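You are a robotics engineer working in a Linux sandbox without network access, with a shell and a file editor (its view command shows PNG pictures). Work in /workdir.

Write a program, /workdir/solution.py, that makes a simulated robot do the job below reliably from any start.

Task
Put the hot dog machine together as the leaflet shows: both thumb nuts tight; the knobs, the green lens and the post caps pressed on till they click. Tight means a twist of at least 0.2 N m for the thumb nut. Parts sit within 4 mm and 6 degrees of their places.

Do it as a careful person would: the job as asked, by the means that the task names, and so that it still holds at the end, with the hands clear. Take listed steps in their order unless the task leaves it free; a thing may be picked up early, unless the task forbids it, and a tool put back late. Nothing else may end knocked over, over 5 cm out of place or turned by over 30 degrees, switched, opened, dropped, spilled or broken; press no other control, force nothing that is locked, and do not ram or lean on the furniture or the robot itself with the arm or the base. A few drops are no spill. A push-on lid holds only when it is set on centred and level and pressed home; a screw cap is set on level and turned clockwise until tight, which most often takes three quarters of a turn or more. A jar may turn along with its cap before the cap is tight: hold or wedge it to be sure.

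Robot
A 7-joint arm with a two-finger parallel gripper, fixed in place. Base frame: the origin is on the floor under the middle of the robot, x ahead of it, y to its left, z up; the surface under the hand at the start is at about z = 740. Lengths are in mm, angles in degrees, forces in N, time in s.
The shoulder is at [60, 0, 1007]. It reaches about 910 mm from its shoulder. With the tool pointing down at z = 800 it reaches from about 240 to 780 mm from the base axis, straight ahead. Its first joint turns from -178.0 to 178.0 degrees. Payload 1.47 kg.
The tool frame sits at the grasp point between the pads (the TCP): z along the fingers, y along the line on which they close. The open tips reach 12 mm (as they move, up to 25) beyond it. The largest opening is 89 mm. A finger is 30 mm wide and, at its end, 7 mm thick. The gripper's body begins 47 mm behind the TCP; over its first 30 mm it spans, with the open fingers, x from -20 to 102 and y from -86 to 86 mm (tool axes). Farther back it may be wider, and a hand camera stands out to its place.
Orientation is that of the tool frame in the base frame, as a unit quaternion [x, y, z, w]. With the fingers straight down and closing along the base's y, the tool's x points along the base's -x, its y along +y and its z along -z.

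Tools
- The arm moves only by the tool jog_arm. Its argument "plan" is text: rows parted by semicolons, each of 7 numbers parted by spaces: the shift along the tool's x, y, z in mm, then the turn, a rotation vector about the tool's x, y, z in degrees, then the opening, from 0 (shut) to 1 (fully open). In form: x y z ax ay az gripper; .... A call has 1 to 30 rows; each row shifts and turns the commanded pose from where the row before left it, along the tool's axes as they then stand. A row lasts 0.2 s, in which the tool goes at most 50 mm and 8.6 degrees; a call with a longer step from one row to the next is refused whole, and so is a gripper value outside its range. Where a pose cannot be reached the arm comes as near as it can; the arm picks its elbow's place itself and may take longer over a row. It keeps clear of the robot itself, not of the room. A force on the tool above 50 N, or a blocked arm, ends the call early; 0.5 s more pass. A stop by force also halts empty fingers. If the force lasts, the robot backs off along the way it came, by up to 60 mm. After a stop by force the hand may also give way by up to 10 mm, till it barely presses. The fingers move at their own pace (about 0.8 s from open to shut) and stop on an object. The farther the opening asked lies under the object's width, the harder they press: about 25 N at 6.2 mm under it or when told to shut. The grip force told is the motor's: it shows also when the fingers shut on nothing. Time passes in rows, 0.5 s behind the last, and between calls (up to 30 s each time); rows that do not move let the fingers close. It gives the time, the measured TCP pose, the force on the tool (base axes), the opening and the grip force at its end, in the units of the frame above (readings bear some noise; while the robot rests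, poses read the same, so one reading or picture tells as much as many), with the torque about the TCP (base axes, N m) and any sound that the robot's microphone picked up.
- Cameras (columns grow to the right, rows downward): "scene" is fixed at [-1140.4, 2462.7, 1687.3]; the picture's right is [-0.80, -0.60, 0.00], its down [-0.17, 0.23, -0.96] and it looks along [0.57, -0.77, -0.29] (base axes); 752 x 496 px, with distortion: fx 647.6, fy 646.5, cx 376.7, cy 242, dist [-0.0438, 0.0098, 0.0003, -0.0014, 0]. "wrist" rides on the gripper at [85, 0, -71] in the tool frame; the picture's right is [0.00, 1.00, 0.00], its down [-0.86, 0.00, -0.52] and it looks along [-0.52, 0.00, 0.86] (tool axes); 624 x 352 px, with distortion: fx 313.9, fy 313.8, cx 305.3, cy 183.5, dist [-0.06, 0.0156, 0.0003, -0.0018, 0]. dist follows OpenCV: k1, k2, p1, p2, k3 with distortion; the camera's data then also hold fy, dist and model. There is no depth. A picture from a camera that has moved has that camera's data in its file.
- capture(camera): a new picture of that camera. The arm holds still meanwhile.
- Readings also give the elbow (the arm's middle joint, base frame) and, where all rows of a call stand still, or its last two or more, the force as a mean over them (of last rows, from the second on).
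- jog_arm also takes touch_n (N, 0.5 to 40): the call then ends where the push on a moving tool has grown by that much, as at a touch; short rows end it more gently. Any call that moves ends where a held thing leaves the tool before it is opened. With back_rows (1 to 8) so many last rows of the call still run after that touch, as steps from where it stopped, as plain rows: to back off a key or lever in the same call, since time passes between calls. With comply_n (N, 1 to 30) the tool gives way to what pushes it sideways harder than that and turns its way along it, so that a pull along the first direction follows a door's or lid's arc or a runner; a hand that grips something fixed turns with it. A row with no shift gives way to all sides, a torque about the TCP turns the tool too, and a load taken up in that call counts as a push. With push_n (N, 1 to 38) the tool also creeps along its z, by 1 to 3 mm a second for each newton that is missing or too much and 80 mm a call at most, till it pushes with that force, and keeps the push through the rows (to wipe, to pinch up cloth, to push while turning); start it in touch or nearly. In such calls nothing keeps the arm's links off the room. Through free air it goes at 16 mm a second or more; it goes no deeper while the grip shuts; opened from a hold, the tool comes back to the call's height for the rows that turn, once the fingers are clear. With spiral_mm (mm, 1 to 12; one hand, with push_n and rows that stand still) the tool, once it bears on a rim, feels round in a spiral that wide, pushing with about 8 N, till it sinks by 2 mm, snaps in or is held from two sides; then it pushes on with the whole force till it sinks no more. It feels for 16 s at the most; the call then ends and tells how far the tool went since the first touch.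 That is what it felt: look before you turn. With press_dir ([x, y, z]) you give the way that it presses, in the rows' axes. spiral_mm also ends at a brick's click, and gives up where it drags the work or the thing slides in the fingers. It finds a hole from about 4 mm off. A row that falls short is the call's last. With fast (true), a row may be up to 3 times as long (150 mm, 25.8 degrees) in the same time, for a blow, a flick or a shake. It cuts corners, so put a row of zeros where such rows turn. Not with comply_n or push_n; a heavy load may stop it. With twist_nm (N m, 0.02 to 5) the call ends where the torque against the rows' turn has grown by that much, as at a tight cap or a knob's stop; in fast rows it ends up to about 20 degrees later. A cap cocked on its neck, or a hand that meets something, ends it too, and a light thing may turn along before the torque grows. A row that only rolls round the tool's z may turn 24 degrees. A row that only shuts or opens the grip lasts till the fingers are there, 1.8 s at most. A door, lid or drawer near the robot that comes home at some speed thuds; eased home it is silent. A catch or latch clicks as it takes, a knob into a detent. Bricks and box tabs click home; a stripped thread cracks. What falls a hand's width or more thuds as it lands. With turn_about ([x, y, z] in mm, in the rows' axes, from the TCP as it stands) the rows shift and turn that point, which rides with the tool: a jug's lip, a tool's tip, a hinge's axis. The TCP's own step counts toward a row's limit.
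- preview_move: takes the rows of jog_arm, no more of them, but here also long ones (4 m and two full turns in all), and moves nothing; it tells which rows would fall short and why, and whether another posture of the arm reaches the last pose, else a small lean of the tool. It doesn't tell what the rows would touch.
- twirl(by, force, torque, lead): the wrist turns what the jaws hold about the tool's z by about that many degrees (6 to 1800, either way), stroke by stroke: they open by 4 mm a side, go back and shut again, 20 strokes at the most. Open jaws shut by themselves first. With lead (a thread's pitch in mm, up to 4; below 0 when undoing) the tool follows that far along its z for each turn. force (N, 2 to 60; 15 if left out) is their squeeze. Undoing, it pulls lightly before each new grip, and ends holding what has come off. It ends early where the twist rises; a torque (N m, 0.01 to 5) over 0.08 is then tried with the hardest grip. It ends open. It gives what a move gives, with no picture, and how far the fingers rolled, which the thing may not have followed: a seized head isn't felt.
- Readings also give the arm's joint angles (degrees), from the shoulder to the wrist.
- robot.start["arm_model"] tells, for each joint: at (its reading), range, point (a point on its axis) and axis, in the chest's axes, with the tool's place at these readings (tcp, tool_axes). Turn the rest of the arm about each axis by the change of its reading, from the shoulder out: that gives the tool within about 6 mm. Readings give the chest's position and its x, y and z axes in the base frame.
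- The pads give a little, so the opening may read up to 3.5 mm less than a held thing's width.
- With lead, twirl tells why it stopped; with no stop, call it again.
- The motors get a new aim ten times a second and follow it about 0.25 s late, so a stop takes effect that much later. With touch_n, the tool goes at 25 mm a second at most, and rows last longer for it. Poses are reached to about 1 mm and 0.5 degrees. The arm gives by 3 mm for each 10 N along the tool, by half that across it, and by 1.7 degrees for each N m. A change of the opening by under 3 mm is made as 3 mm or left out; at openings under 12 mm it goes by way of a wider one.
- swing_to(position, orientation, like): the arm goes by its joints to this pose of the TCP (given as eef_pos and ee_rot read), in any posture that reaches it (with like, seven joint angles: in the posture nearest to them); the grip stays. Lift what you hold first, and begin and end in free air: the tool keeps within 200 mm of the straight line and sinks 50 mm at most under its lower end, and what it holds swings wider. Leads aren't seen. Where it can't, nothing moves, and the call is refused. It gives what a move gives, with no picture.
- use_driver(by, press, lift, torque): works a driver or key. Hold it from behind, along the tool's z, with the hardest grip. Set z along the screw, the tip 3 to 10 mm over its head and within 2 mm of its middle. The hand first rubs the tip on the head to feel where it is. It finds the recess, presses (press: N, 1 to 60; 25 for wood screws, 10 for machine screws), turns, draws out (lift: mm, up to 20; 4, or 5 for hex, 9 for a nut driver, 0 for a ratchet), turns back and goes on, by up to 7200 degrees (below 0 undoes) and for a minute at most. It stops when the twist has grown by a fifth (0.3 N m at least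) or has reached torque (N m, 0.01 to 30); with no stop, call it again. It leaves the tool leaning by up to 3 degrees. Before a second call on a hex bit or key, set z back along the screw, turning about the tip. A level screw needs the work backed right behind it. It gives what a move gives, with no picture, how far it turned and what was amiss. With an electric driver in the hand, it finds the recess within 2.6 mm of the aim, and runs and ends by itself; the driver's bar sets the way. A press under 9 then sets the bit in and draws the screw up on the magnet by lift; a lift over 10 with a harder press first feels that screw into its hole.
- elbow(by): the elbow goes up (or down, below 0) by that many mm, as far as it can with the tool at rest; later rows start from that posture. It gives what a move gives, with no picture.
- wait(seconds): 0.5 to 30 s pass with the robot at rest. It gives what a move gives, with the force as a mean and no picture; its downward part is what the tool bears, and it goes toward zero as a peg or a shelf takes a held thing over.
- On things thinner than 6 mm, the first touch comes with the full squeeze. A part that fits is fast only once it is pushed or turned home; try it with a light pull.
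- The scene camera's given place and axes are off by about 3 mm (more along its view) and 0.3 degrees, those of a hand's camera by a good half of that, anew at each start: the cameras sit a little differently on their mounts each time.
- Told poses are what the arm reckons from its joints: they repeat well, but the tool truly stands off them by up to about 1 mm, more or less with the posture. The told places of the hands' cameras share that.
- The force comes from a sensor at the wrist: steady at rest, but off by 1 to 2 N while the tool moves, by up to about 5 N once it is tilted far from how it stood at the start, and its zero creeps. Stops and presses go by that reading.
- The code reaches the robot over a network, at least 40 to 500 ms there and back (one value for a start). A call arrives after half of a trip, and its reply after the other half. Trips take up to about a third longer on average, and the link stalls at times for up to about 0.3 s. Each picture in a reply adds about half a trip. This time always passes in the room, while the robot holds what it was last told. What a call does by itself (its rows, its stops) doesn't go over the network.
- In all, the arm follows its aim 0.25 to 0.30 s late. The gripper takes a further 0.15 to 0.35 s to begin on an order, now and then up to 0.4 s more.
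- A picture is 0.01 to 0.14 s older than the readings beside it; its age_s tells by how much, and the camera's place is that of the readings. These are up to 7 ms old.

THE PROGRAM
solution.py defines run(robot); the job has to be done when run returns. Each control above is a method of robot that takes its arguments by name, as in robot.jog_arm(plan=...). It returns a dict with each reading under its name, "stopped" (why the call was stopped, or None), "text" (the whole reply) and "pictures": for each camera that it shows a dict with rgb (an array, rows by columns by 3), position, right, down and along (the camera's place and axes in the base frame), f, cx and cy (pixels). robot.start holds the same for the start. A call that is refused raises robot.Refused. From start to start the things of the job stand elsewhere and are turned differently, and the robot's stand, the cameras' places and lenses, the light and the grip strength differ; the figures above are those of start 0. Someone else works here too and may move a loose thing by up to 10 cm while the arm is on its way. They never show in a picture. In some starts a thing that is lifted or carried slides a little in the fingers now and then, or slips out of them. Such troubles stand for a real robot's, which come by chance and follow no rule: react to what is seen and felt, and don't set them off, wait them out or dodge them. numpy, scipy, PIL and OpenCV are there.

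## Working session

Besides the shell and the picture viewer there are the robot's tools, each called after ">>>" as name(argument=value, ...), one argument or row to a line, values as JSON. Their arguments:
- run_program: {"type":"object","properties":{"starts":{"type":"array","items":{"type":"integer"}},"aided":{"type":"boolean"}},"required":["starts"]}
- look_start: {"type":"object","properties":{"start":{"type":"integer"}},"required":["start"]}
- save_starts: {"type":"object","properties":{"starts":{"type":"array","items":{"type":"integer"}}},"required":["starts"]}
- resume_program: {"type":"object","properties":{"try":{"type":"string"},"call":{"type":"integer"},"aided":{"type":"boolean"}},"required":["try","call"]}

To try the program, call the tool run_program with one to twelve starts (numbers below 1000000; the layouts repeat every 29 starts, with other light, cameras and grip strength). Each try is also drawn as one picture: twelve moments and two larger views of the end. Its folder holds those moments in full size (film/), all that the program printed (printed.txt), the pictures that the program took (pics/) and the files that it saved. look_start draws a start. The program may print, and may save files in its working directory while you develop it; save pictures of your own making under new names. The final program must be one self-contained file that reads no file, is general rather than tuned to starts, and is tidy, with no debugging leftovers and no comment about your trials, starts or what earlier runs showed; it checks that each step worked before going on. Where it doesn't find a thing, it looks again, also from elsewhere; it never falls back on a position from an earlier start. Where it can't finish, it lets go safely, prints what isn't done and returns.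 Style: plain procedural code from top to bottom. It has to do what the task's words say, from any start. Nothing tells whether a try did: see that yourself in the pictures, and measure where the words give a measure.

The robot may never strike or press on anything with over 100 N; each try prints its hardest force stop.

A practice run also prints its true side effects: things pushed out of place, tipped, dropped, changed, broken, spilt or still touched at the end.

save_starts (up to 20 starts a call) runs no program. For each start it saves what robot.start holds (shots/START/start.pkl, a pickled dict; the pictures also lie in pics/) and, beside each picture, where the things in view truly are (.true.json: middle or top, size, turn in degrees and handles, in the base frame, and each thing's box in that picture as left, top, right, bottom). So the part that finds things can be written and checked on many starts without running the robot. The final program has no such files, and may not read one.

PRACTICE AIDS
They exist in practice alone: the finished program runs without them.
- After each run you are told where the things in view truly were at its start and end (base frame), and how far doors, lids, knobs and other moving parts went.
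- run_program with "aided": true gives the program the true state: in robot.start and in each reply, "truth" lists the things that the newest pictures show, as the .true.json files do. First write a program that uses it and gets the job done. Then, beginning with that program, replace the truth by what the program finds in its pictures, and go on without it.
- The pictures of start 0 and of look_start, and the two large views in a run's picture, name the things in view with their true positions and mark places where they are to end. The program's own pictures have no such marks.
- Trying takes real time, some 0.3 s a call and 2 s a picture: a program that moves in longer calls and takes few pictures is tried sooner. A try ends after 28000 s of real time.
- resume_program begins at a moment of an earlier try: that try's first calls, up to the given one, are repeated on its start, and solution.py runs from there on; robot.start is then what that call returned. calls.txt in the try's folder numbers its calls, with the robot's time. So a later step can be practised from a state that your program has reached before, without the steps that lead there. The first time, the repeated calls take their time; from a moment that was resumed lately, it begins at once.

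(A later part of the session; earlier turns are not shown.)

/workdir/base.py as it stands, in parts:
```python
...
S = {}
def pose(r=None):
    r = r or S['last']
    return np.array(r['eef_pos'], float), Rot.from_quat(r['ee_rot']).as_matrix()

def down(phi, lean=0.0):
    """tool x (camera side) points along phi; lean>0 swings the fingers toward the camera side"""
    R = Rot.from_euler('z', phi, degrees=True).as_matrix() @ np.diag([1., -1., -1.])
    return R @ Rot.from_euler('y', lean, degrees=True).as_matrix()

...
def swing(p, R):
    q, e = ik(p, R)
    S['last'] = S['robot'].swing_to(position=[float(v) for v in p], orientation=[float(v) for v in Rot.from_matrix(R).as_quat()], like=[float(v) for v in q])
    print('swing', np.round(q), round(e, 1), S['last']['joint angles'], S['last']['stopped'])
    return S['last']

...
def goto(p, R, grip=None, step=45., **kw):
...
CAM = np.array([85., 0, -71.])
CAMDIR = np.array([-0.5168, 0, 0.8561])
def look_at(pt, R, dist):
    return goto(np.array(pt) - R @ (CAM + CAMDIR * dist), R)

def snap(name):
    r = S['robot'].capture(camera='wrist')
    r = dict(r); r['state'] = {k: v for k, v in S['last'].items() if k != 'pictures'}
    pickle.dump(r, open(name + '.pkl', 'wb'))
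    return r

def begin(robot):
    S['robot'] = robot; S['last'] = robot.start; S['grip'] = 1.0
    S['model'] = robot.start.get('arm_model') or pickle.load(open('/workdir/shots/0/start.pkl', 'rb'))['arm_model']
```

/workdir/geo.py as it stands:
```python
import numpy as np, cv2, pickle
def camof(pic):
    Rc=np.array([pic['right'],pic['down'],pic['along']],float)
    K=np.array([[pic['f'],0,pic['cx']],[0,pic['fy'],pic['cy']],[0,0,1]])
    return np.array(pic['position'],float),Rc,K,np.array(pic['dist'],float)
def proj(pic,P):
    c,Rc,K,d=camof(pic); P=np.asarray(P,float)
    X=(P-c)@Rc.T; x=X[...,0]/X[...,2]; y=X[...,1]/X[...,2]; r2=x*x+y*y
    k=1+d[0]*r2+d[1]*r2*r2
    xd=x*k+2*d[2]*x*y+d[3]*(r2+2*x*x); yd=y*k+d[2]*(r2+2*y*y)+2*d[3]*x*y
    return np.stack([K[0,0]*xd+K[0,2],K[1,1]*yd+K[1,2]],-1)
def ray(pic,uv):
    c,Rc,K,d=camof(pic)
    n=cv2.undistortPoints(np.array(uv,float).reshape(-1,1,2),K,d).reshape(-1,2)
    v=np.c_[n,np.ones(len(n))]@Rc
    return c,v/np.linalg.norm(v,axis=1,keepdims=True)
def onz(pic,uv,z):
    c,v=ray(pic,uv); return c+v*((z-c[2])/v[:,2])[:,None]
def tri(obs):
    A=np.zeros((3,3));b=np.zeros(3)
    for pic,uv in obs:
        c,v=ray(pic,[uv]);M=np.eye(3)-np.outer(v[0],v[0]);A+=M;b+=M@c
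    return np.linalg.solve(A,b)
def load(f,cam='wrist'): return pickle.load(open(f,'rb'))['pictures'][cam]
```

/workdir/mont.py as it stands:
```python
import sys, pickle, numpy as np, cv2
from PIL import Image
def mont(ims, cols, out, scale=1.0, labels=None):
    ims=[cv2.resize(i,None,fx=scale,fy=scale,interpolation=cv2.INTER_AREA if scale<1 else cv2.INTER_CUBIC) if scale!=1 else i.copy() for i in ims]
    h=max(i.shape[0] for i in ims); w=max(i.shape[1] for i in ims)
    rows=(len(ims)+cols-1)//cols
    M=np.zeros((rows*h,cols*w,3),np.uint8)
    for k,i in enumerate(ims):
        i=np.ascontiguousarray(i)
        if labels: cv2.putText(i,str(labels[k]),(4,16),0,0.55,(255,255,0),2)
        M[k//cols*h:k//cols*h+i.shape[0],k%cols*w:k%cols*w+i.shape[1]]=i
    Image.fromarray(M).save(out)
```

```bash
cd /workdir; cat > body.py <<'E'

def run(robot):
    begin(robot)
    BR=np.array([677.7,307,746]); BL=np.array([729,711.5,748]); up=np.array([146,-18,254.])
    swing([500,300,1100], down(175))
    for i,(v,lean,dist) in enumerate([(0.80,-29,175),(0.50,-22,180),(0.22,-3,200)]):
        for j,u in enumerate([0.14,0.38,0.62,0.82]):
            if i%2: u=0.96-u
            pt=BR+(BL-BR)*u+up*(v+0.06)
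            look_at(pt, down(180,lean), dist)
            snap(f'leaf{i}{j}')
    goto([500,400,1100], down(180))
    # machine overview
    k=0
    for (x,y) in [(380,118),(380,420),(380,640),(400,-190),(400,-380),(600,148)]:
        for phi in (0,):
            swing([x+20,y,1020], down(phi+np.degrees(np.arctan2(y,x))*0, 0))
            snap(f'ov{k}'); k+=1
E
cat base.py body.py > solution.py
```

```text
(no output)
```

>>> run_program(
  starts=[0],
  aided=true,
)

```text
start 0: the program crashed; ended at 41 s after 31 calls; force stops 0; side effects: none; picture: runs/005_start0/film.png
truly, at the start (base frame, mm): hot dog machine middle [375.0, 118.0, 800.0], turned -90.0 degrees; grease tray middle [410.0, -187.0, 753.0], turned -177.0 degrees; steel roller middle [368.0, 511.0, 764.0], turned -1.0 degrees; steel roller middle [367.0, 469.0, 764.0], turned -1.0 degrees; steel roller middle [365.0, 425.0, 764.0], turned -1.0 degrees; steel roller middle [364.0, 379.0, 764.0], turned -1.0 degrees; steel roller middle [363.0, 335.0, 764.0], turned -1.0 degrees; bearing strip middle [413.0, 700.0, 754.0], turned 80.0 degrees; bearing cover middle [404.0, -323.0, 751.0], turned -86.0 degrees; guard post middle [583.0, 334.0, 823.0], turned 96.0 degrees; bearing strip middle [349.0, 600.0, 754.0], turned 88.0 degrees; bearing cover middle [380.0, -388.0, 751.0], turned -90.0 degrees; guard post middle [624.0, -38.0, 823.0], turned -84.0 degrees; guard pane middle [606.0, 148.0, 804.0], turned -84.0 degrees; thumb nut middle [558.0, -469.0, 747.0], turned 118.0 degrees; heat knob middle [671.0, -139.0, 750.0], turned 147.0 degrees
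truly, at the end (base frame, mm): hot dog machine middle [375.0, 118.0, 800.0], turned -90.0 degrees; grease tray middle [410.0, -187.0, 753.0], turned -177.0 degrees; steel roller middle [368.0, 511.0, 764.0], turned -1.0 degrees; steel roller middle [367.0, 469.0, 764.0], turned -1.0 degrees; steel roller middle [365.0, 425.0, 764.0], turned -1.0 degrees; steel roller middle [364.0, 379.0, 764.0], turned -1.0 degrees; steel roller middle [363.0, 335.0, 764.0], turned -1.0 degrees; bearing strip middle [413.0, 700.0, 754.0], turned 80.0 degrees; bearing cover middle [404.0, -323.0, 751.0], turned -86.0 degrees; guard post middle [583.0, 334.0, 823.0], turned 96.0 degrees; bearing strip middle [349.0, 600.0, 754.0], turned 88.0 degrees; bearing cover middle [380.0, -388.0, 751.0], turned -90.0 degrees; guard post middle [624.0, -38.0, 823.0], turned -84.0 degrees; guard pane middle [606.0, 148.0, 804.0], turned -84.0 degrees; heat knob middle [671.0, -139.0, 750.0], turned 147.0 degrees; lamp lens middle [467.0, 575.0, 747.0], turned -85.0 degrees
 23.1, -11.6, 70.8, -148.5] None [-1.0, 0.2, 0.0]
goto [ -25.2 -191.9   -2.8] [ 0.03  0.04 -0.11] [31.2, 59.8, -4.1, 25.6, -11.2, 69.5, -148.3] None [-1.2, -0.2, 0.1]
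goto [ -36.2 -270.3   -4. ] [ 0.14 -0.07 -0.08] [31.4, 60.4, -4.2, 24.8, -11.2, 69.7, -148.2] None [-1.0, 0.2, 0.2]
goto [   2.2 -274.3   64.5] [ 0.02 -7.07 -0.11] [31.6, 60.4, -4.2, 24.7, -11.2, 69.9, -148.0] None [-1.0, 0.2, 0.1]
goto [  13.5 -174.    63.1] [ 0.13 -7.07 -0.09] [31.9, 60.4, -4.3, 25.1, -11.3, 69.6, -147.7] None [-1.0, 0.4, 0.1]
goto [ 22.7 -72.8  59. ] [ 0.13 -6.38 -0.09] [32.4, 61.5, -5.5, 23.4, -9.7, 70.6, -147.8] None [-0.9, 0.4, 0.2]
goto [-0.5  0.3 -0.7] [ 0.16 -0.01 -0.2 ] [31.2, 47.8, -0.7, 54.6, -12.2, 59.1, -144.4] None [-0.9, 0.1, -0.2]
goto [ 7.5 -2.6 14.6] [ 0.11 -6.64  0.12] [29.9, 66.9, 1.5, 21.1, -6.2, 83.7, -149.5] None [-0.1, 0.3, -0.2]
goto [ -5.5 -99.1  15. ] [ 0.11 -6.64  0.12] [30.0, 66.5, 1.5, 21.6, -6.2, 83.6, -149.4] None [-0.5, 0.2, 0.0]
goto [ -18.2 -195.4   14.4] [ 0.11 -6.64  0.12] [30.1, 66.4, 1.5, 21.7, -6.2, 83.6, -149.3] None [-0.2, 0.1, 0.0]
goto [ -29.2 -274.2   12.9] [ 0.11 -6.64  0.12] [30.3, 66.2, 1.4, 22.5, -6.1, 83.1, -149.1] None [-0.3, 0.0, 0.0]
goto [ 0.4 -0.3 -1. ] [-0.11  0.11  0.  ] [41.3, 28.2, 1.4, 57.1, -0.6, 94.9, -137.5] None [-0.2, 0.0, 0.2]
swing [ 19. -23.   0. 131.   0.  72.  19.] 0.0 [19.6, -22.9, -0.5, 130.8, 0.0, 72.1, 19.1] None
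swing [51. 12.  0. 93.  0. 75. 51.] 0.0 [50.2, 12.3, 0.6, 92.8, 0.0, 75.0, 50.7] None
Traceback (most recent call last):
  File "solution.py", line 105, in run
    swing([x+20,y,1020], down(phi+np.degrees(np.arctan2(y,x))*0, 0))
    ~~~~~^^^^^^^^^^^^^^^^^^^^^^^^^^^^^^^^^^^^^^^^^^^^^^^^^^^^^^^^^^^
  File "solution.py", line 43, in swing
    S['last'] = S['robot'].swing_to(position=[float(v) for v in p], orientation=[float(v) for v in Rot.from_matrix(R).as_quat()], like=[float(v) for v in q])
                ~~~~~~~~~~~~~~~~~~~^^^^^^^^^^^^^^^^^^^^^^^^^^^^^^^^^^^^^^^^^^^^^^^^^^^^^^^^^^^^^^^^^^^^^^^^^^^^^^^^^^^^^^^^^^^^^^^^^^^^^^^^^^^^^^^^^^^^^^^^^^
Refused: it found no way there; nothing moved
```

```bash
cd /workdir; cat runs/005_start0/printed.txt | head -8; python3 -c "
from geo import *
from mont import *
a=[load(f'runs/005_start0/leaf{n}.pkl') for n in ['00','01','13','20']]
mont([p['rgb'][::-1,::-1] for p in a],2,'tmp/a.png',1.5)
a=[load(f'runs/005_start0/ov{n}.pkl') for n in [0,1]]
mont([p['rgb'] for p in a],1,'tmp/b.png',2)
"
```

```text
swing [  34.   12.    0.   81.    0.   88. -141.] 0.0 [34.0, 11.6, 0.4, 80.8, -0.2, 87.5, -140.8] None
goto [ 0.  -1.6 -1.6] [-0.05  0.18 -0.25] [30.5, 58.5, -2.4, 27.8, -12.8, 68.9, -148.1] None [-1.0, 0.2, -0.3]
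goto [-12.6 -96.1  -1.9] [-0.05  0.15 -0.25] [30.9, 61.1, -3.6, 23.1, -11.6, 70.8, -148.5] None [-1.0, 0.2, 0.0]
goto [ -25.2 -191.9   -2.8] [ 0.03  0.04 -0.11] [31.2, 59.8, -4.1, 25.6, -11.2, 69.5, -148.3] None [-1.2, -0.2, 0.1]
goto [ -36.2 -270.3   -4. ] [ 0.14 -0.07 -0.08] [31.4, 60.4, -4.2, 24.8, -11.2, 69.7, -148.2] None [-1.0, 0.2, 0.2]
goto [   2.2 -274.3   64.5] [ 0.02 -7.07 -0.11] [31.6, 60.4, -4.2, 24.7, -11.2, 69.9, -148.0] None [-1.0, 0.2, 0.1]
goto [  13.5 -174.    63.1] [ 0.13 -7.07 -0.09] [31.9, 60.4, -4.3, 25.1, -11.3, 69.6, -147.7] None [-1.0, 0.4, 0.1]
goto [ 22.7 -72.8  59. ] [ 0.13 -6.38 -0.09] [32.4, 61.5, -5.5, 23.4, -9.7, 70.6, -147.8] None [-0.9, 0.4, 0.2]
```

View /workdir/tmp/a.png

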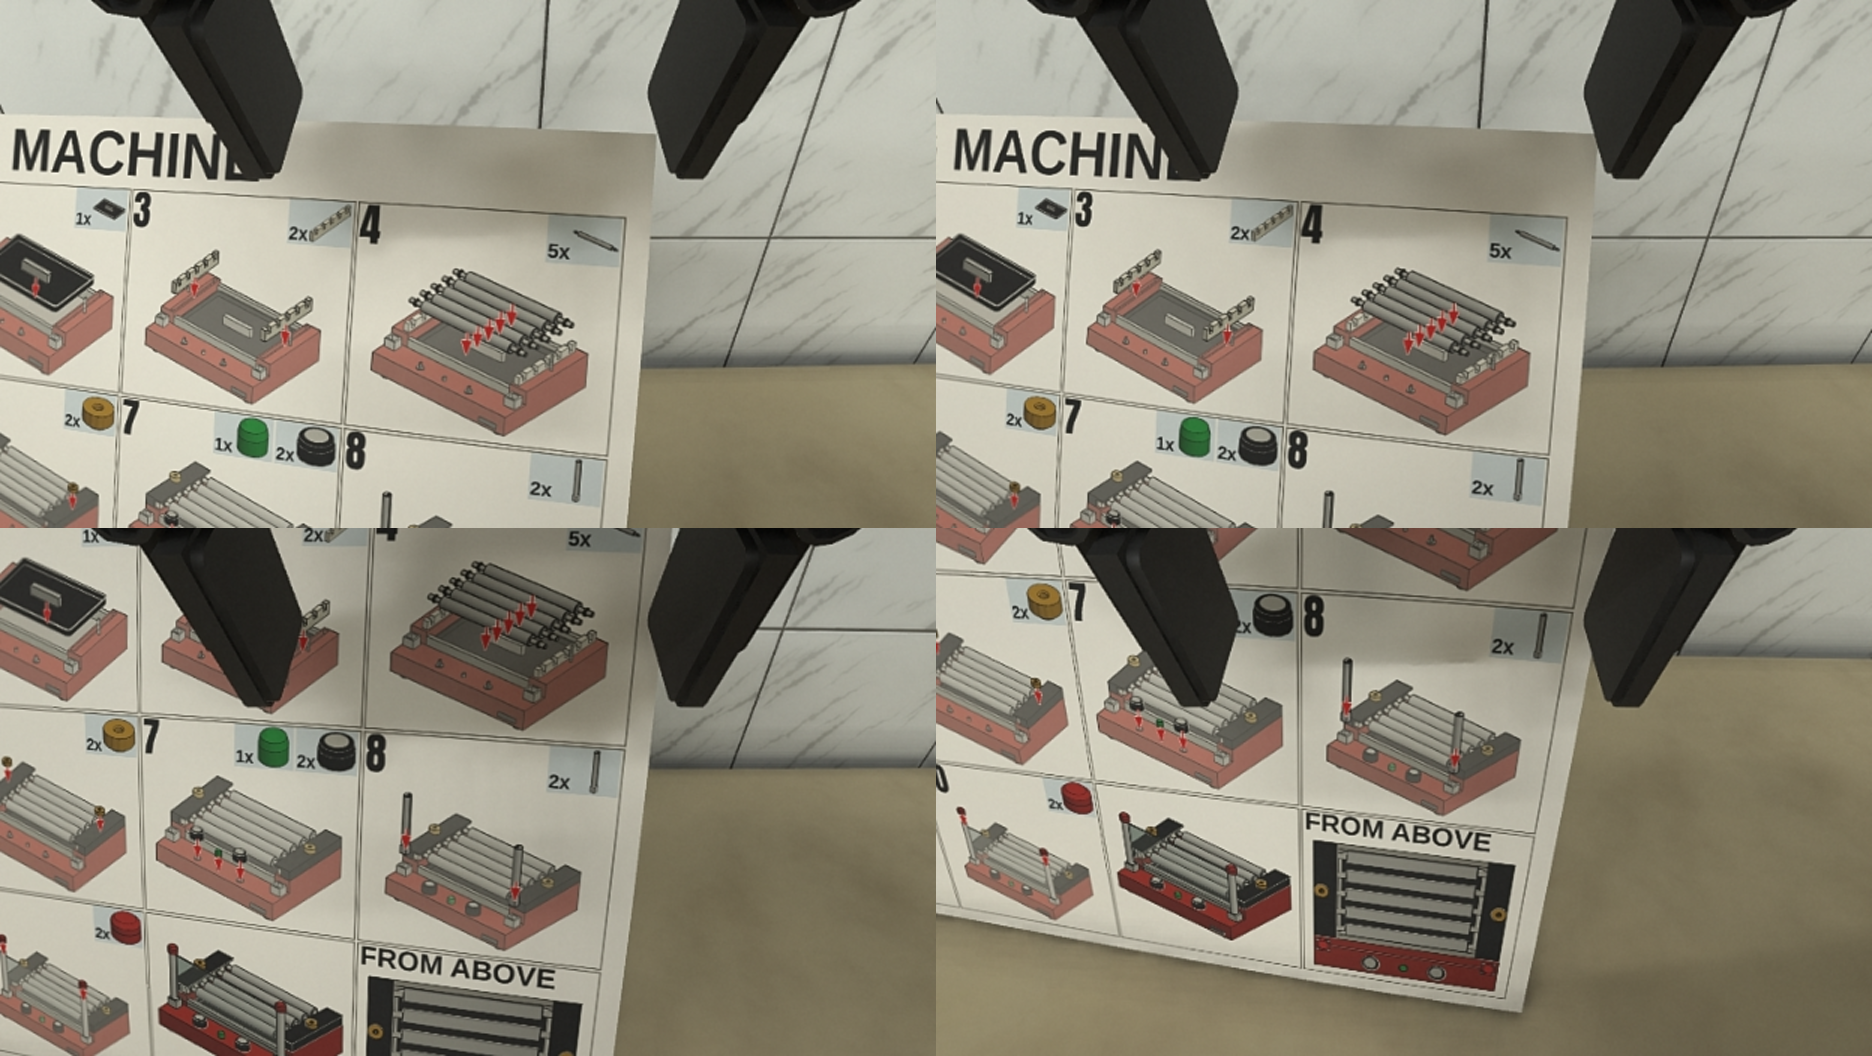

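View /workdir/tmp/b.png

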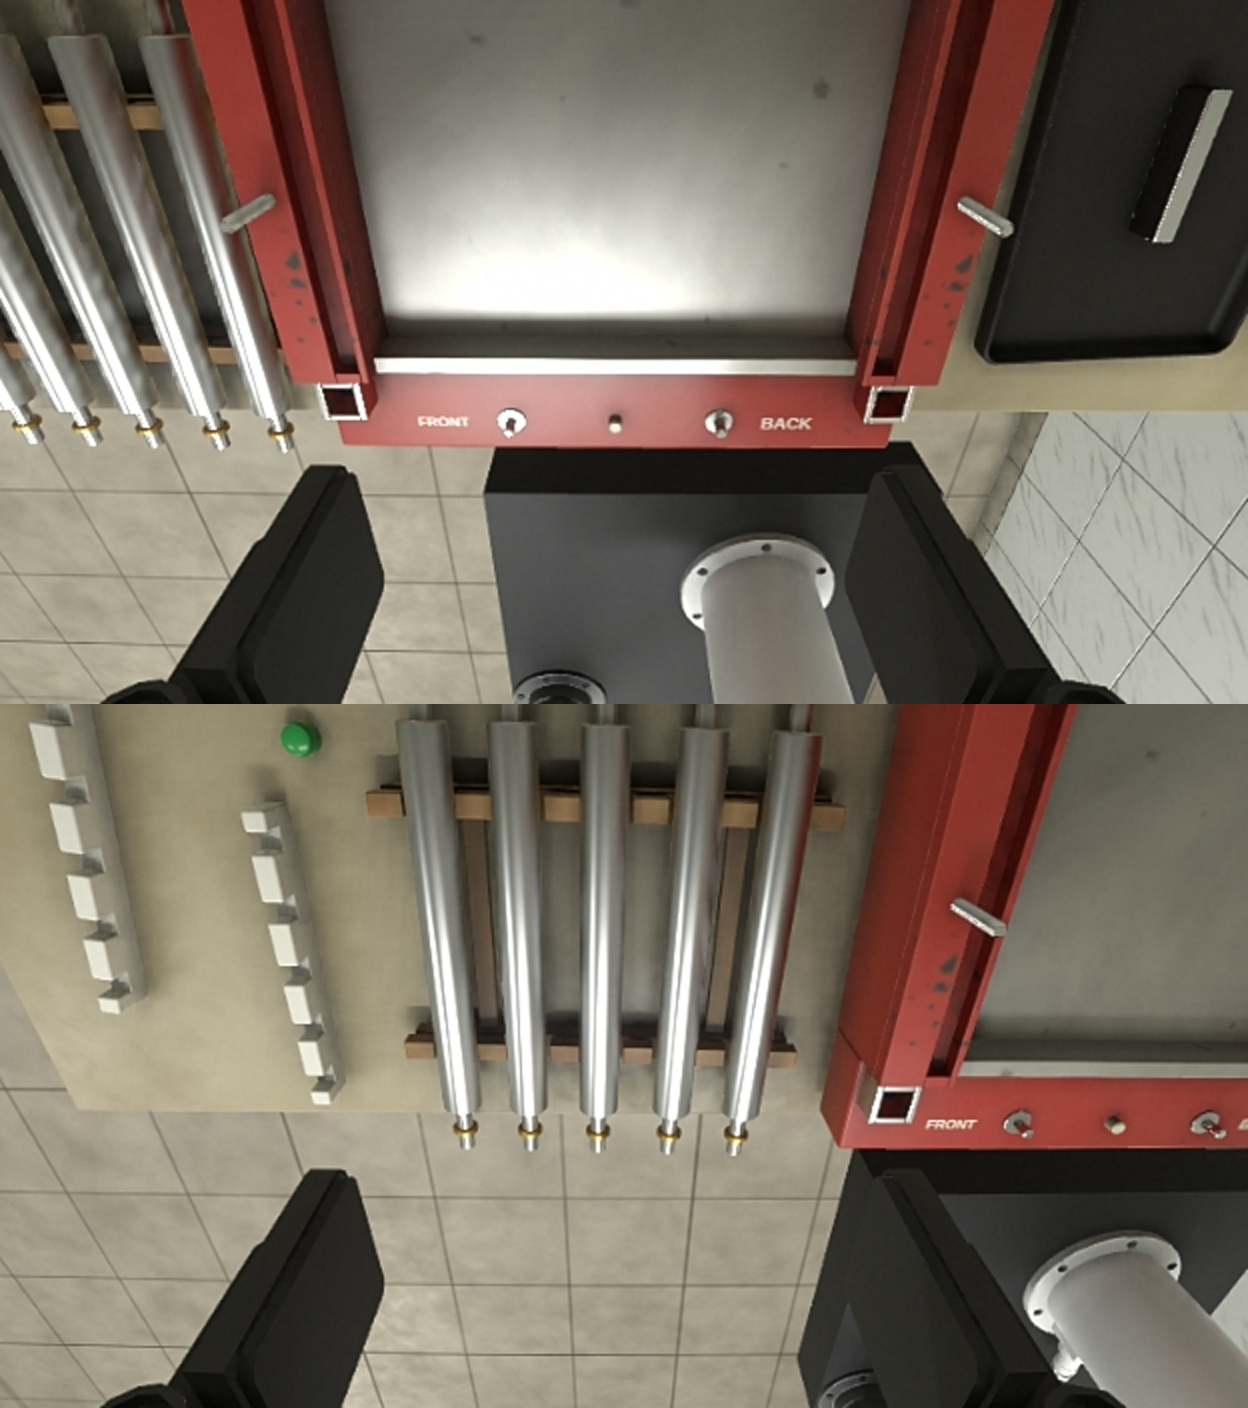

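```bash
cd /workdir; python3 -c "
from geo import *
from mont import *
w=load('shots/18/start.pkl'); s=load('shots/18/start.pkl','scene')
mont([w['rgb'],s['rgb']],2,'tmp/a.png')
for n,uv in dict(knob=(54,165),nut=(144,171),knob2=(258,149),cap=(244,198),nut2=(187,227),cap2=(384,271),lens=(570,251)).items(): print(n,onz(w,[uv],750).round())
"
```

```text
knob [[ 554. -620.  750.]]
nut [[ 564. -499.  750.]]
knob2 [[ 532. -345.  750.]]
cap [[ 607. -370.  750.]]
nut2 [[ 658. -460.  750.]]
cap2 [[ 750. -157.  750.]]
lens [[711. 143. 750.]]
```

View /workdir/tmp/a.png

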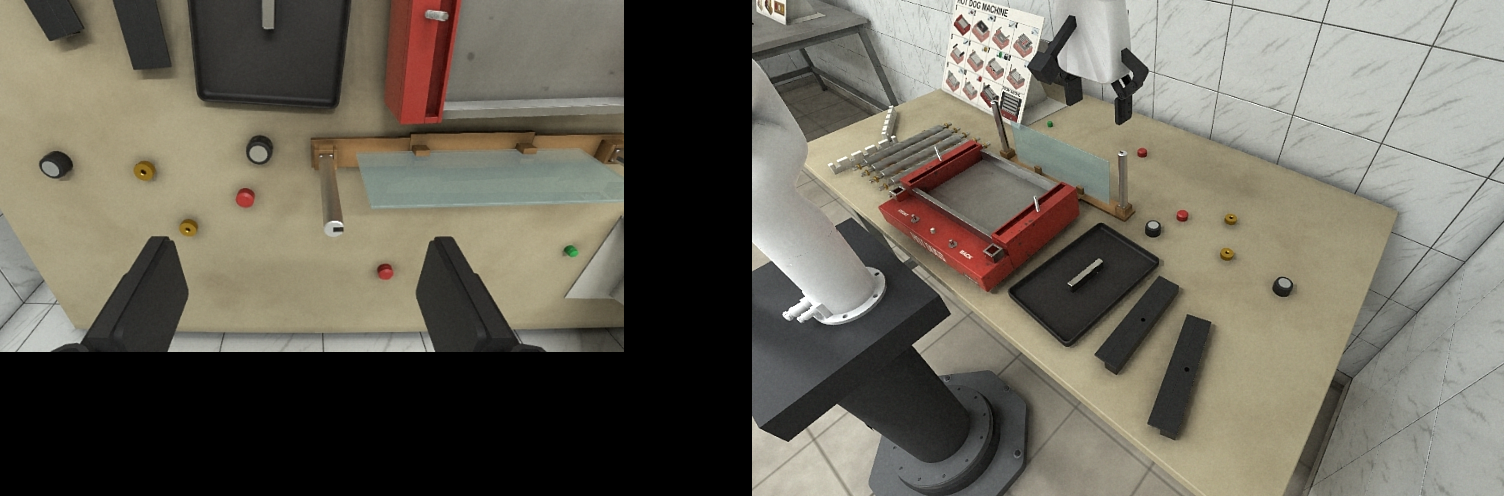

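```bash
cd /workdir; cat > body.py <<'E'

def view(name, pt, phi, lean, dist, up=120):
    R = down(phi, lean)
    p = np.array(pt, float) - R @ (CAM + CAMDIR * dist)
    p0, R0 = pose()
    zs = max(p[2] + 20, 990)
    if p0[2] < 980: goto([p0[0], p0[1], 990], R0)
    try:
        swing([p[0], p[1], zs], R)
    except S['robot'].Refused as e:
        print(name, 'refused', e); return
    goto(p, R)
    snap(name)

def run(robot):
    begin(robot)
    view('leafA', [790, 500, 900], 200, -25, 290)
    view('leafB', [790, 500, 930], 215, -35, 240)
    M = np.array([336, -35.]); a = np.radians(-87); Rm = np.array([[np.cos(a), -np.sin(a)], [np.sin(a), np.cos(a)]])
    def m(x, y, z): return list(M + Rm @ [x, y]) + [z]
    for k, (x, y, z, phi, lean, d) in enumerate([
            (0, -105, 800, 0, 0, 150), (-55, -105, 800, 0, 20, 150), (55, -105, 800, 0, 20, 150), (-55, -105, 800, 90, -15, 170), (55, -105, 800, -90, -15, 170),
            (-145, -100, 810, 0, 10, 160), (145, -100, 810, 0, 10, 160),
            (-140, 30, 825, 90, 0, 180), (-140, 30, 825, -90, 0, 180), (140, 30, 825, 90, 0, 180), (140, 30, 825, -90, 0, 180), (0, 20, 800, 0, 25, 300), (0,0,800,90,20,330), (0,0,800,-90,20,330)]):
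        view(f'mach{k}', m(x, y, z), phi, lean, d)
    view('tray0', [353, -320, 750], -90, 10, 240)
    view('tray1', [353, -320, 750], -90, -25, 220)
    view('cov0', [304, -558, 755], -75, 10, 200)
    view('cov1', [304, -558, 755], -75, -30, 180)
    view('cov2', [330, -558, 755], 15, -30, 220)
    view('cov3', [336, -455, 755], 87, 10, 210)
    view('small0', [560, -370, 750], -60, 0, 160)
    view('small1', [560, -370, 750], -90, -30, 180)
    view('nut0', [564, -499, 750], -60, 0, 140)
    view('nut1', [564, -499, 750], -150, -30, 160)
    view('post0', [540, -260, 890], -90, 10, 150)
    view('post1', [540, -260, 780], -90, -25, 230)
    view('pane0', [538, -73, 800], 0, 10, 260)
    view('pane1', [538, -73, 800], 0, -25, 260)
    view('roll0', [385, 270, 764], 90, 15, 260)
    view('roll1', [500, 270, 764], 0, -20, 180)
    view('strip0', [302, 420, 754], 90, 10, 190)
    view('strip1', [302, 420, 754], 90, -30, 180)
    view('lens0', [711, 143, 747], 180, -10, 280)
E
cat base.py body.py > solution.py
```

```text
(no output)
```

>>> run_program(
  starts=[18],
  aided=true,
)

```text
start 18: the program ran to its end; ended at 183 s after 112 calls; force stops 0; side effects: none; picture: runs/006_start18/film.png
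truly, at the start (base frame, mm): hot dog machine middle [336.0, -35.0, 800.0], turned -87.0 degrees; grease tray middle [353.0, -320.0, 753.0], turned -4.0 degrees; steel roller middle [385.0, 357.0, 764.0], turned 0.0 degrees; steel roller middle [385.0, 315.0, 764.0], turned 0.0 degrees; steel roller middle [385.0, 271.0, 764.0], turned 0.0 degrees; steel roller middle [385.0, 225.0, 764.0], turned 0.0 degrees; steel roller middle [385.0, 181.0, 764.0], turned 0.0 degrees; bearing strip middle [302.0, 420.0, 754.0], turned 88.0 degrees; bearing cover middle [336.0, -455.0, 751.0], turned -87.0 degrees; guard post middle [530.0, 114.0, 823.0], turned 92.0 degrees; bearing strip middle [426.0, 528.0, 754.0], turned 145.0 degrees; bearing cover middle [304.0, -558.0, 751.0], turned -75.0 degrees; guard post middle [540.0, -260.0, 823.0], turned -88.0 degrees; guard pane middle [538.0, -73.0, 804.0], turned -88.0 degrees; thumb nut middle [564.0, -499.0, 747.0], turned -108.0 degrees; heat knob middle [555.0, -618.0, 750.0], turned -151.0 degrees
truly, at the end (base frame, mm): hot dog machine middle [336.0, -35.0, 800.0], turned -87.0 degrees; grease tray middle [353.0, -320.0, 753.0], turned -4.0 degrees; steel roller middle [385.0, 357.0, 764.0], turned 0.0 degrees; steel roller middle [385.0, 315.0, 764.0], turned 0.0 degrees; steel roller middle [385.0, 271.0, 764.0], turned 0.0 degrees; steel roller middle [385.0, 225.0, 764.0], turned 0.0 degrees; steel roller middle [385.0, 181.0, 764.0], turned 0.0 degrees; bearing strip middle [302.0, 420.0, 754.0], turned 88.0 degrees; bearing cover middle [336.0, -455.0, 751.0], turned -87.0 degrees; guard post middle [530.0, 114.0, 823.0], turned 92.0 degrees; bearing strip middle [426.0, 528.0, 754.0], turned 145.0 degrees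; bearing cover middle [304.0, -558.0, 751.0], turned -75.0 degrees; guard post middle [540.0, -260.0, 823.0], turned -88.0 degrees; guard pane middle [538.0, -73.0, 804.0], turned -88.0 degrees; thumb nut middle [564.0, -499.0, 747.0], turned -108.0 degrees; heat knob middle [555.0, -618.0, 750.0], turned -151.0 degrees
.03] [-56.0, 51.9, -2.6, 41.6, 31.8, 85.9, 90.2] None [-0.4, 0.4, -0.5]
swing [-23.   9.   0. 103. -10.  64.  71.] 0.0 [-26.0, 9.2, 2.9, 103.2, -10.7, 64.0, 71.3] None
goto [-0.8  0.8 -0. ] [ 0.02 -0.09 -0.07] [-25.7, 10.9, 2.5, 108.5, -11.4, 57.1, 72.7] None [-0.1, 0.6, -0.3]
goto [-0.9 -0.1 -0.9] [0. 0. 0.] [-25.5, 8.8, 2.4, 104.0, -10.6, 63.7, 71.3] None [-0.3, 0.0, -0.7]
swing [-43.  42.   0.  53.  18. 102.  48.] 0.0 [-43.1, 42.2, -0.6, 52.9, 18.5, 102.0, 47.4] None
goto [ 0.4 -0.3  0.5] [-0.09  0.13 -0.22] [-41.9, 43.0, -1.5, 69.2, 19.0, 85.7, 42.7] None [-0.7, -0.2, 0.0]
goto [-1.1  0.6 -1.8] [0.08 0.08 0.02] [-42.8, 42.0, -1.4, 53.6, 19.0, 101.8, 47.4] None [0.1, 0.3, -0.2]
swing [ -9.  -1.   0. 117.   2.  54. -10.] 0.0 [-12.5, -1.0, 3.6, 117.2, 1.8, 54.0, -9.6] None
goto [ 0.4 -0.1  1.3] [-0.1   0.02 -0.12] [-12.4, 0.6, 3.6, 120.4, 1.8, 49.1, -9.7] None [-0.2, -0.1, 0.1]
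goto [-0.5 -0.4 -0.6] [ 0.01 -0.   -0.11] [-12.4, -1.2, 3.4, 117.4, 1.9, 53.9, -9.7] None [-0.2, 0.3, -0.2]
pane1 refused it found no way there; nothing moved
swing [ 35. -15.   0. 132.  15.  56. -63.] 0.0 [34.0, -15.2, 1.0, 131.9, 15.1, 55.6, -63.0] None
goto [ 0.1 -0.3  0.7] [-0.06 -0.01  0.08] [34.6, -10.5, 1.2, 138.5, 17.7, 44.5, -66.2] None [-0.1, -0.1, -0.2]
goto [ 0.2  0.2 -0.1] [ 0.09 -0.07 -0.09] [33.7, -15.2, 1.3, 131.8, 15.2, 55.6, -62.9] None [-0.1, -0.3, -0.6]
swing [26. 32.  0. 68.  9. 98. 25.] 0.0 [25.5, 31.9, 0.2, 68.1, 8.3, 98.1, 25.4] None
goto [-0.2 -0.3  0.9] [ 0.07  0.15 -0.25] [25.5, 36.8, 0.5, 84.9, 8.7, 76.6, 22.9] None [0.0, 0.5, -0.6]
goto [-1.1 -0.1 -0.4] [-0.02 -0.23 -0.11] [24.9, 31.3, 1.0, 69.0, 8.2, 97.6, 25.9] None [-0.4, 0.0, -0.6]
swing [ 58.  -5.   0. 121.   6.  56. -36.] 0.0 [51.4, -4.7, 6.3, 120.8, 6.8, 55.5, -36.1] None
goto [-0.7  0.8 -0.3] [ 0.06  0.18 -0.23] [57.2, 7.6, 1.4, 132.2, 9.8, 32.0, -39.1] None [-0.3, 0.0, 0.0]
goto [ 0.6 -0.5  0.5] [ 0.08 -0.08 -0.01] [55.6, -4.7, 2.0, 120.7, 6.9, 55.5, -35.5] None [-0.1, 0.4, -0.5]
swing [ 68.  38.   0.  59. -11. 111. -23.] 0.0 [68.6, 38.6, -0.7, 58.2, -11.1, 111.0, -23.3] None
goto [-0.3  0.3 -0.8] [0.08 0.01 0.33] [67.1, 43.5, 1.0, 77.9, -11.6, 86.8, -18.7] None [-0.3, 0.6, -0.9]
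goto [ 0.1 -0.2  0.2] [ 0.08 -0.08  0.02] [67.3, 37.9, 1.8, 59.5, -12.3, 110.3, -22.8] None [-0.2, 0.3, -1.0]
swing [  15.   13.    0.   99.   -3.   58. -163.] 0.0 [15.2, 13.3, 0.1, 99.1, -3.2, 58.1, -163.4] None
goto [ 0.8  0.4 -0.5] [0.11 0.02 0.01] [14.5, 18.2, 0.6, 107.4, -3.8, 44.7, -162.5] None [-0.7, 0.2, -0.2]
```

```bash
cd /workdir; grep refused runs/006_start18/printed.txt; ls runs/006_start18/*.pkl | xargs -n1 basename | tr '\n' ' '; python3 -c "
from geo import *
from mont import *
import os
L=lambda n: load(f'runs/006_start18/{n}.pkl')['rgb']
mont([L(n)[::-1,::-1] for n in ['leafA','leafB'] if os.path.exists(f'runs/006_start18/{n}.pkl')],1,'tmp/a.png',2)
N=[f'mach{k}' for k in range(6)]
N=[n for n in N if os.path.exists(f'runs/006_start18/{n}.pkl')]
mont([L(n) for n in N],2,'tmp/b.png',1.5,N)
"
```

```text
mach2 refused it found no way there; nothing moved
mach4 refused it found no way there; nothing moved
mach6 refused it found no way there; nothing moved
cov1 refused it found no way there; nothing moved
small1 refused it found no way there; nothing moved
nut0 refused it found no way there; nothing moved
pane1 refused it found no way there; nothing moved
cov0.pkl cov2.pkl cov3.pkl leafA.pkl leafB.pkl lens0.pkl mach0.pkl mach1.pkl mach10.pkl mach11.pkl mach12.pkl mach13.pkl mach3.pkl mach5.pkl mach7.pkl mach8.pkl mach9.pkl nut1.pkl pane0.pkl post0.pkl post1.pkl roll0.pkl roll1.pkl small0.pkl strip0.pkl strip1.pkl tray0.pkl tray1.pkl 
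```

View /workdir/tmp/a.png

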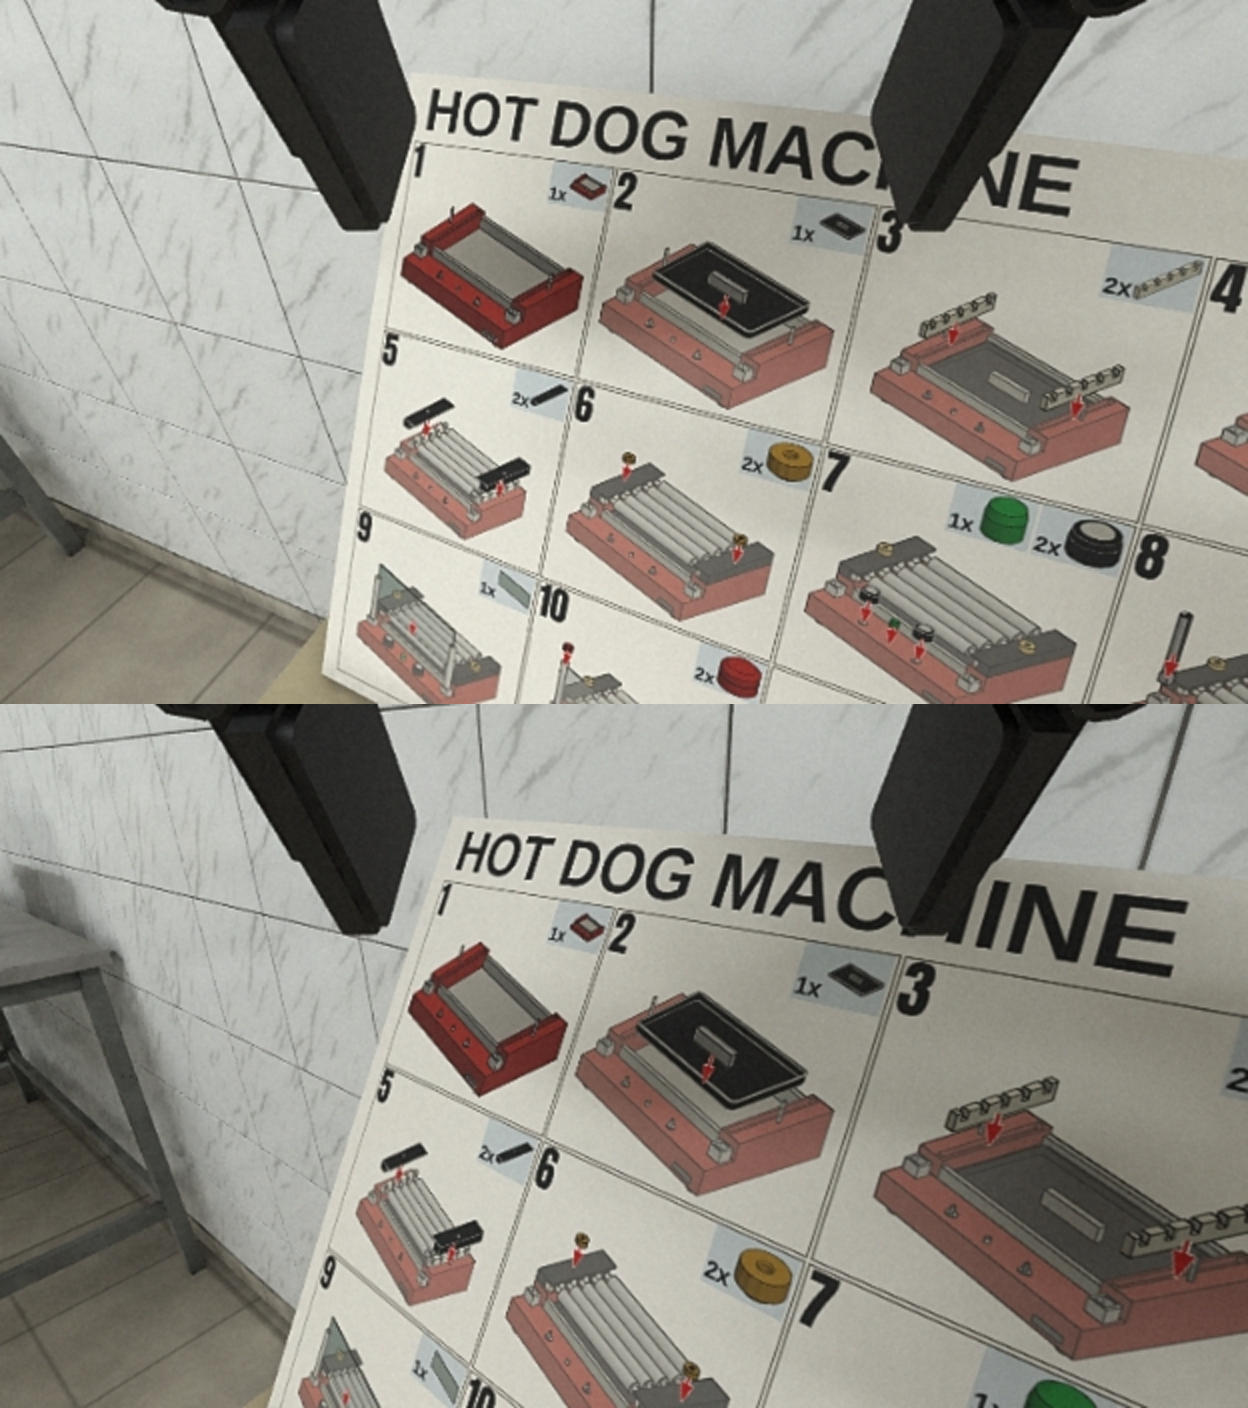

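View /workdir/tmp/b.png

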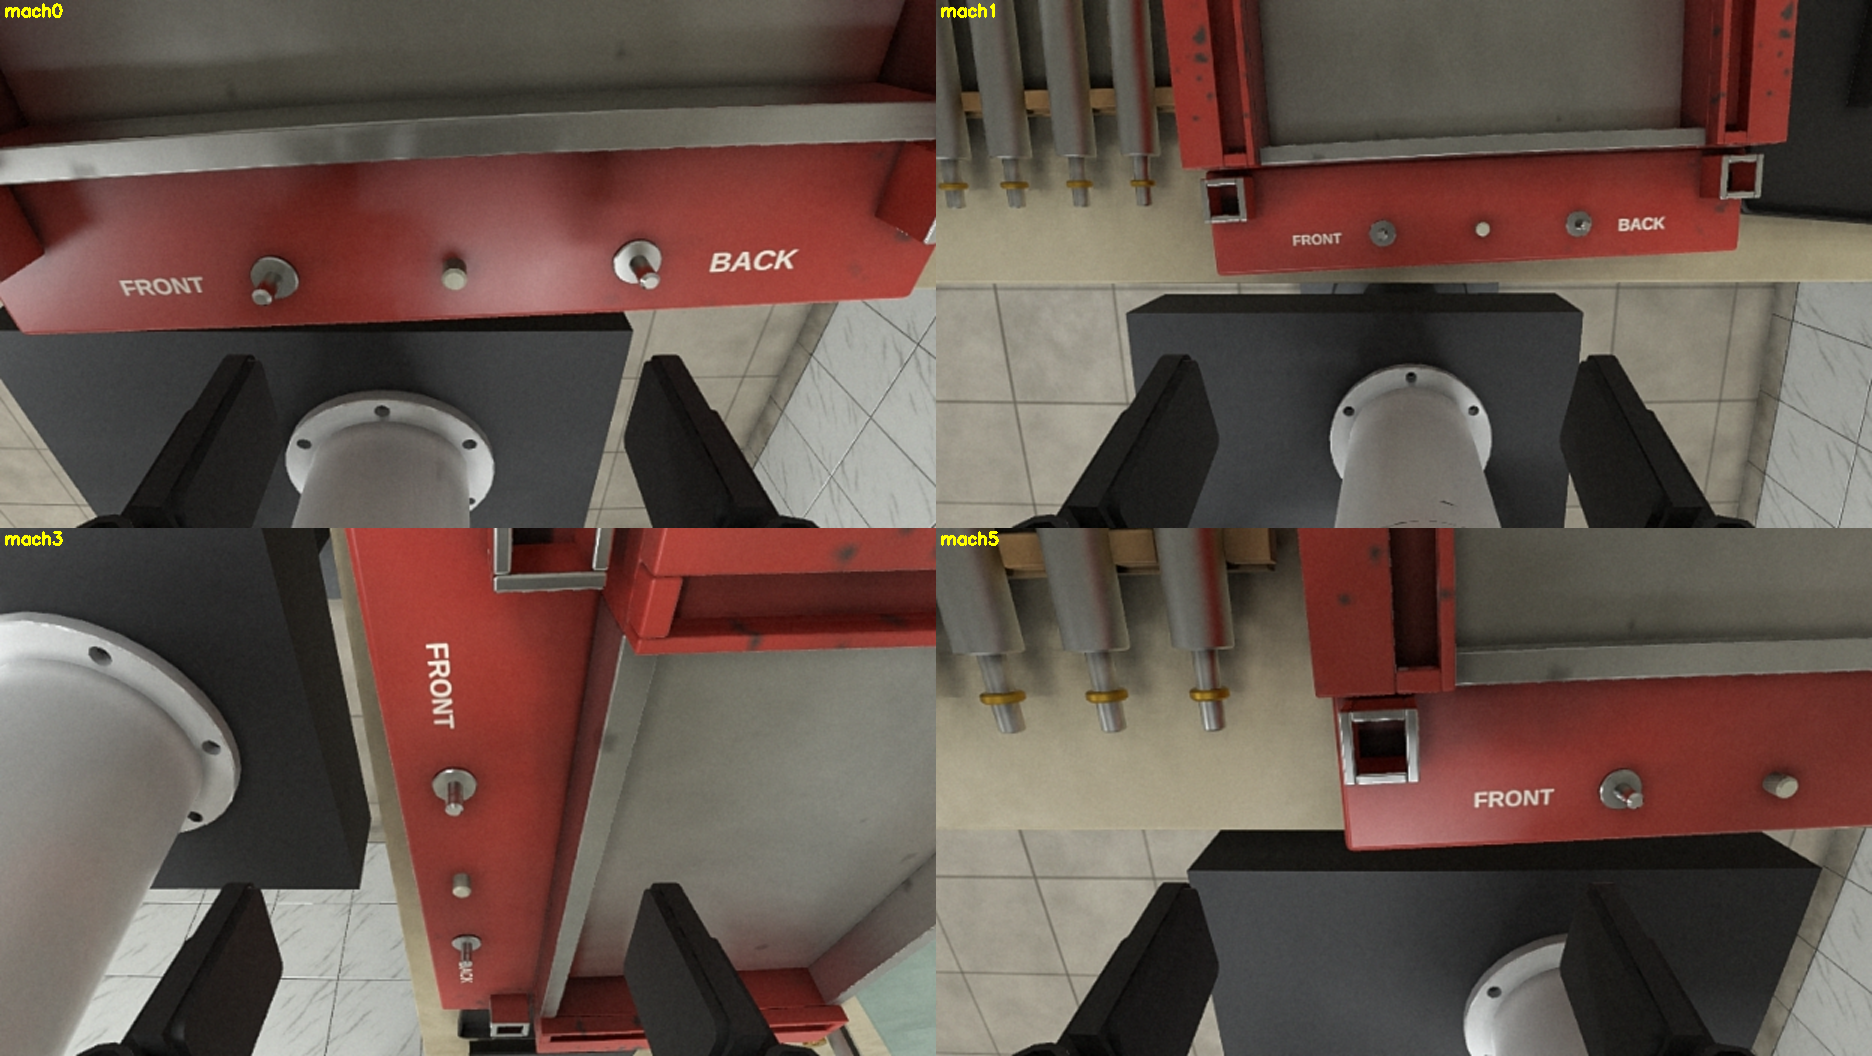

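```bash
cd /workdir; python3 -c "
from geo import *
from mont import *
import os
L=lambda n: load(f'runs/006_start18/{n}.pkl')['rgb']
N=['tray0','tray1','cov0','cov2','cov3','small0']
mont([L(n) for n in N],2,'tmp/a.png',1.5,N)
N=['nut1','post0','post1','pane0','strip0','strip1']
mont([L(n) for n in N],2,'tmp/b.png',1.5,N)
"
```

```text
(no output)
```

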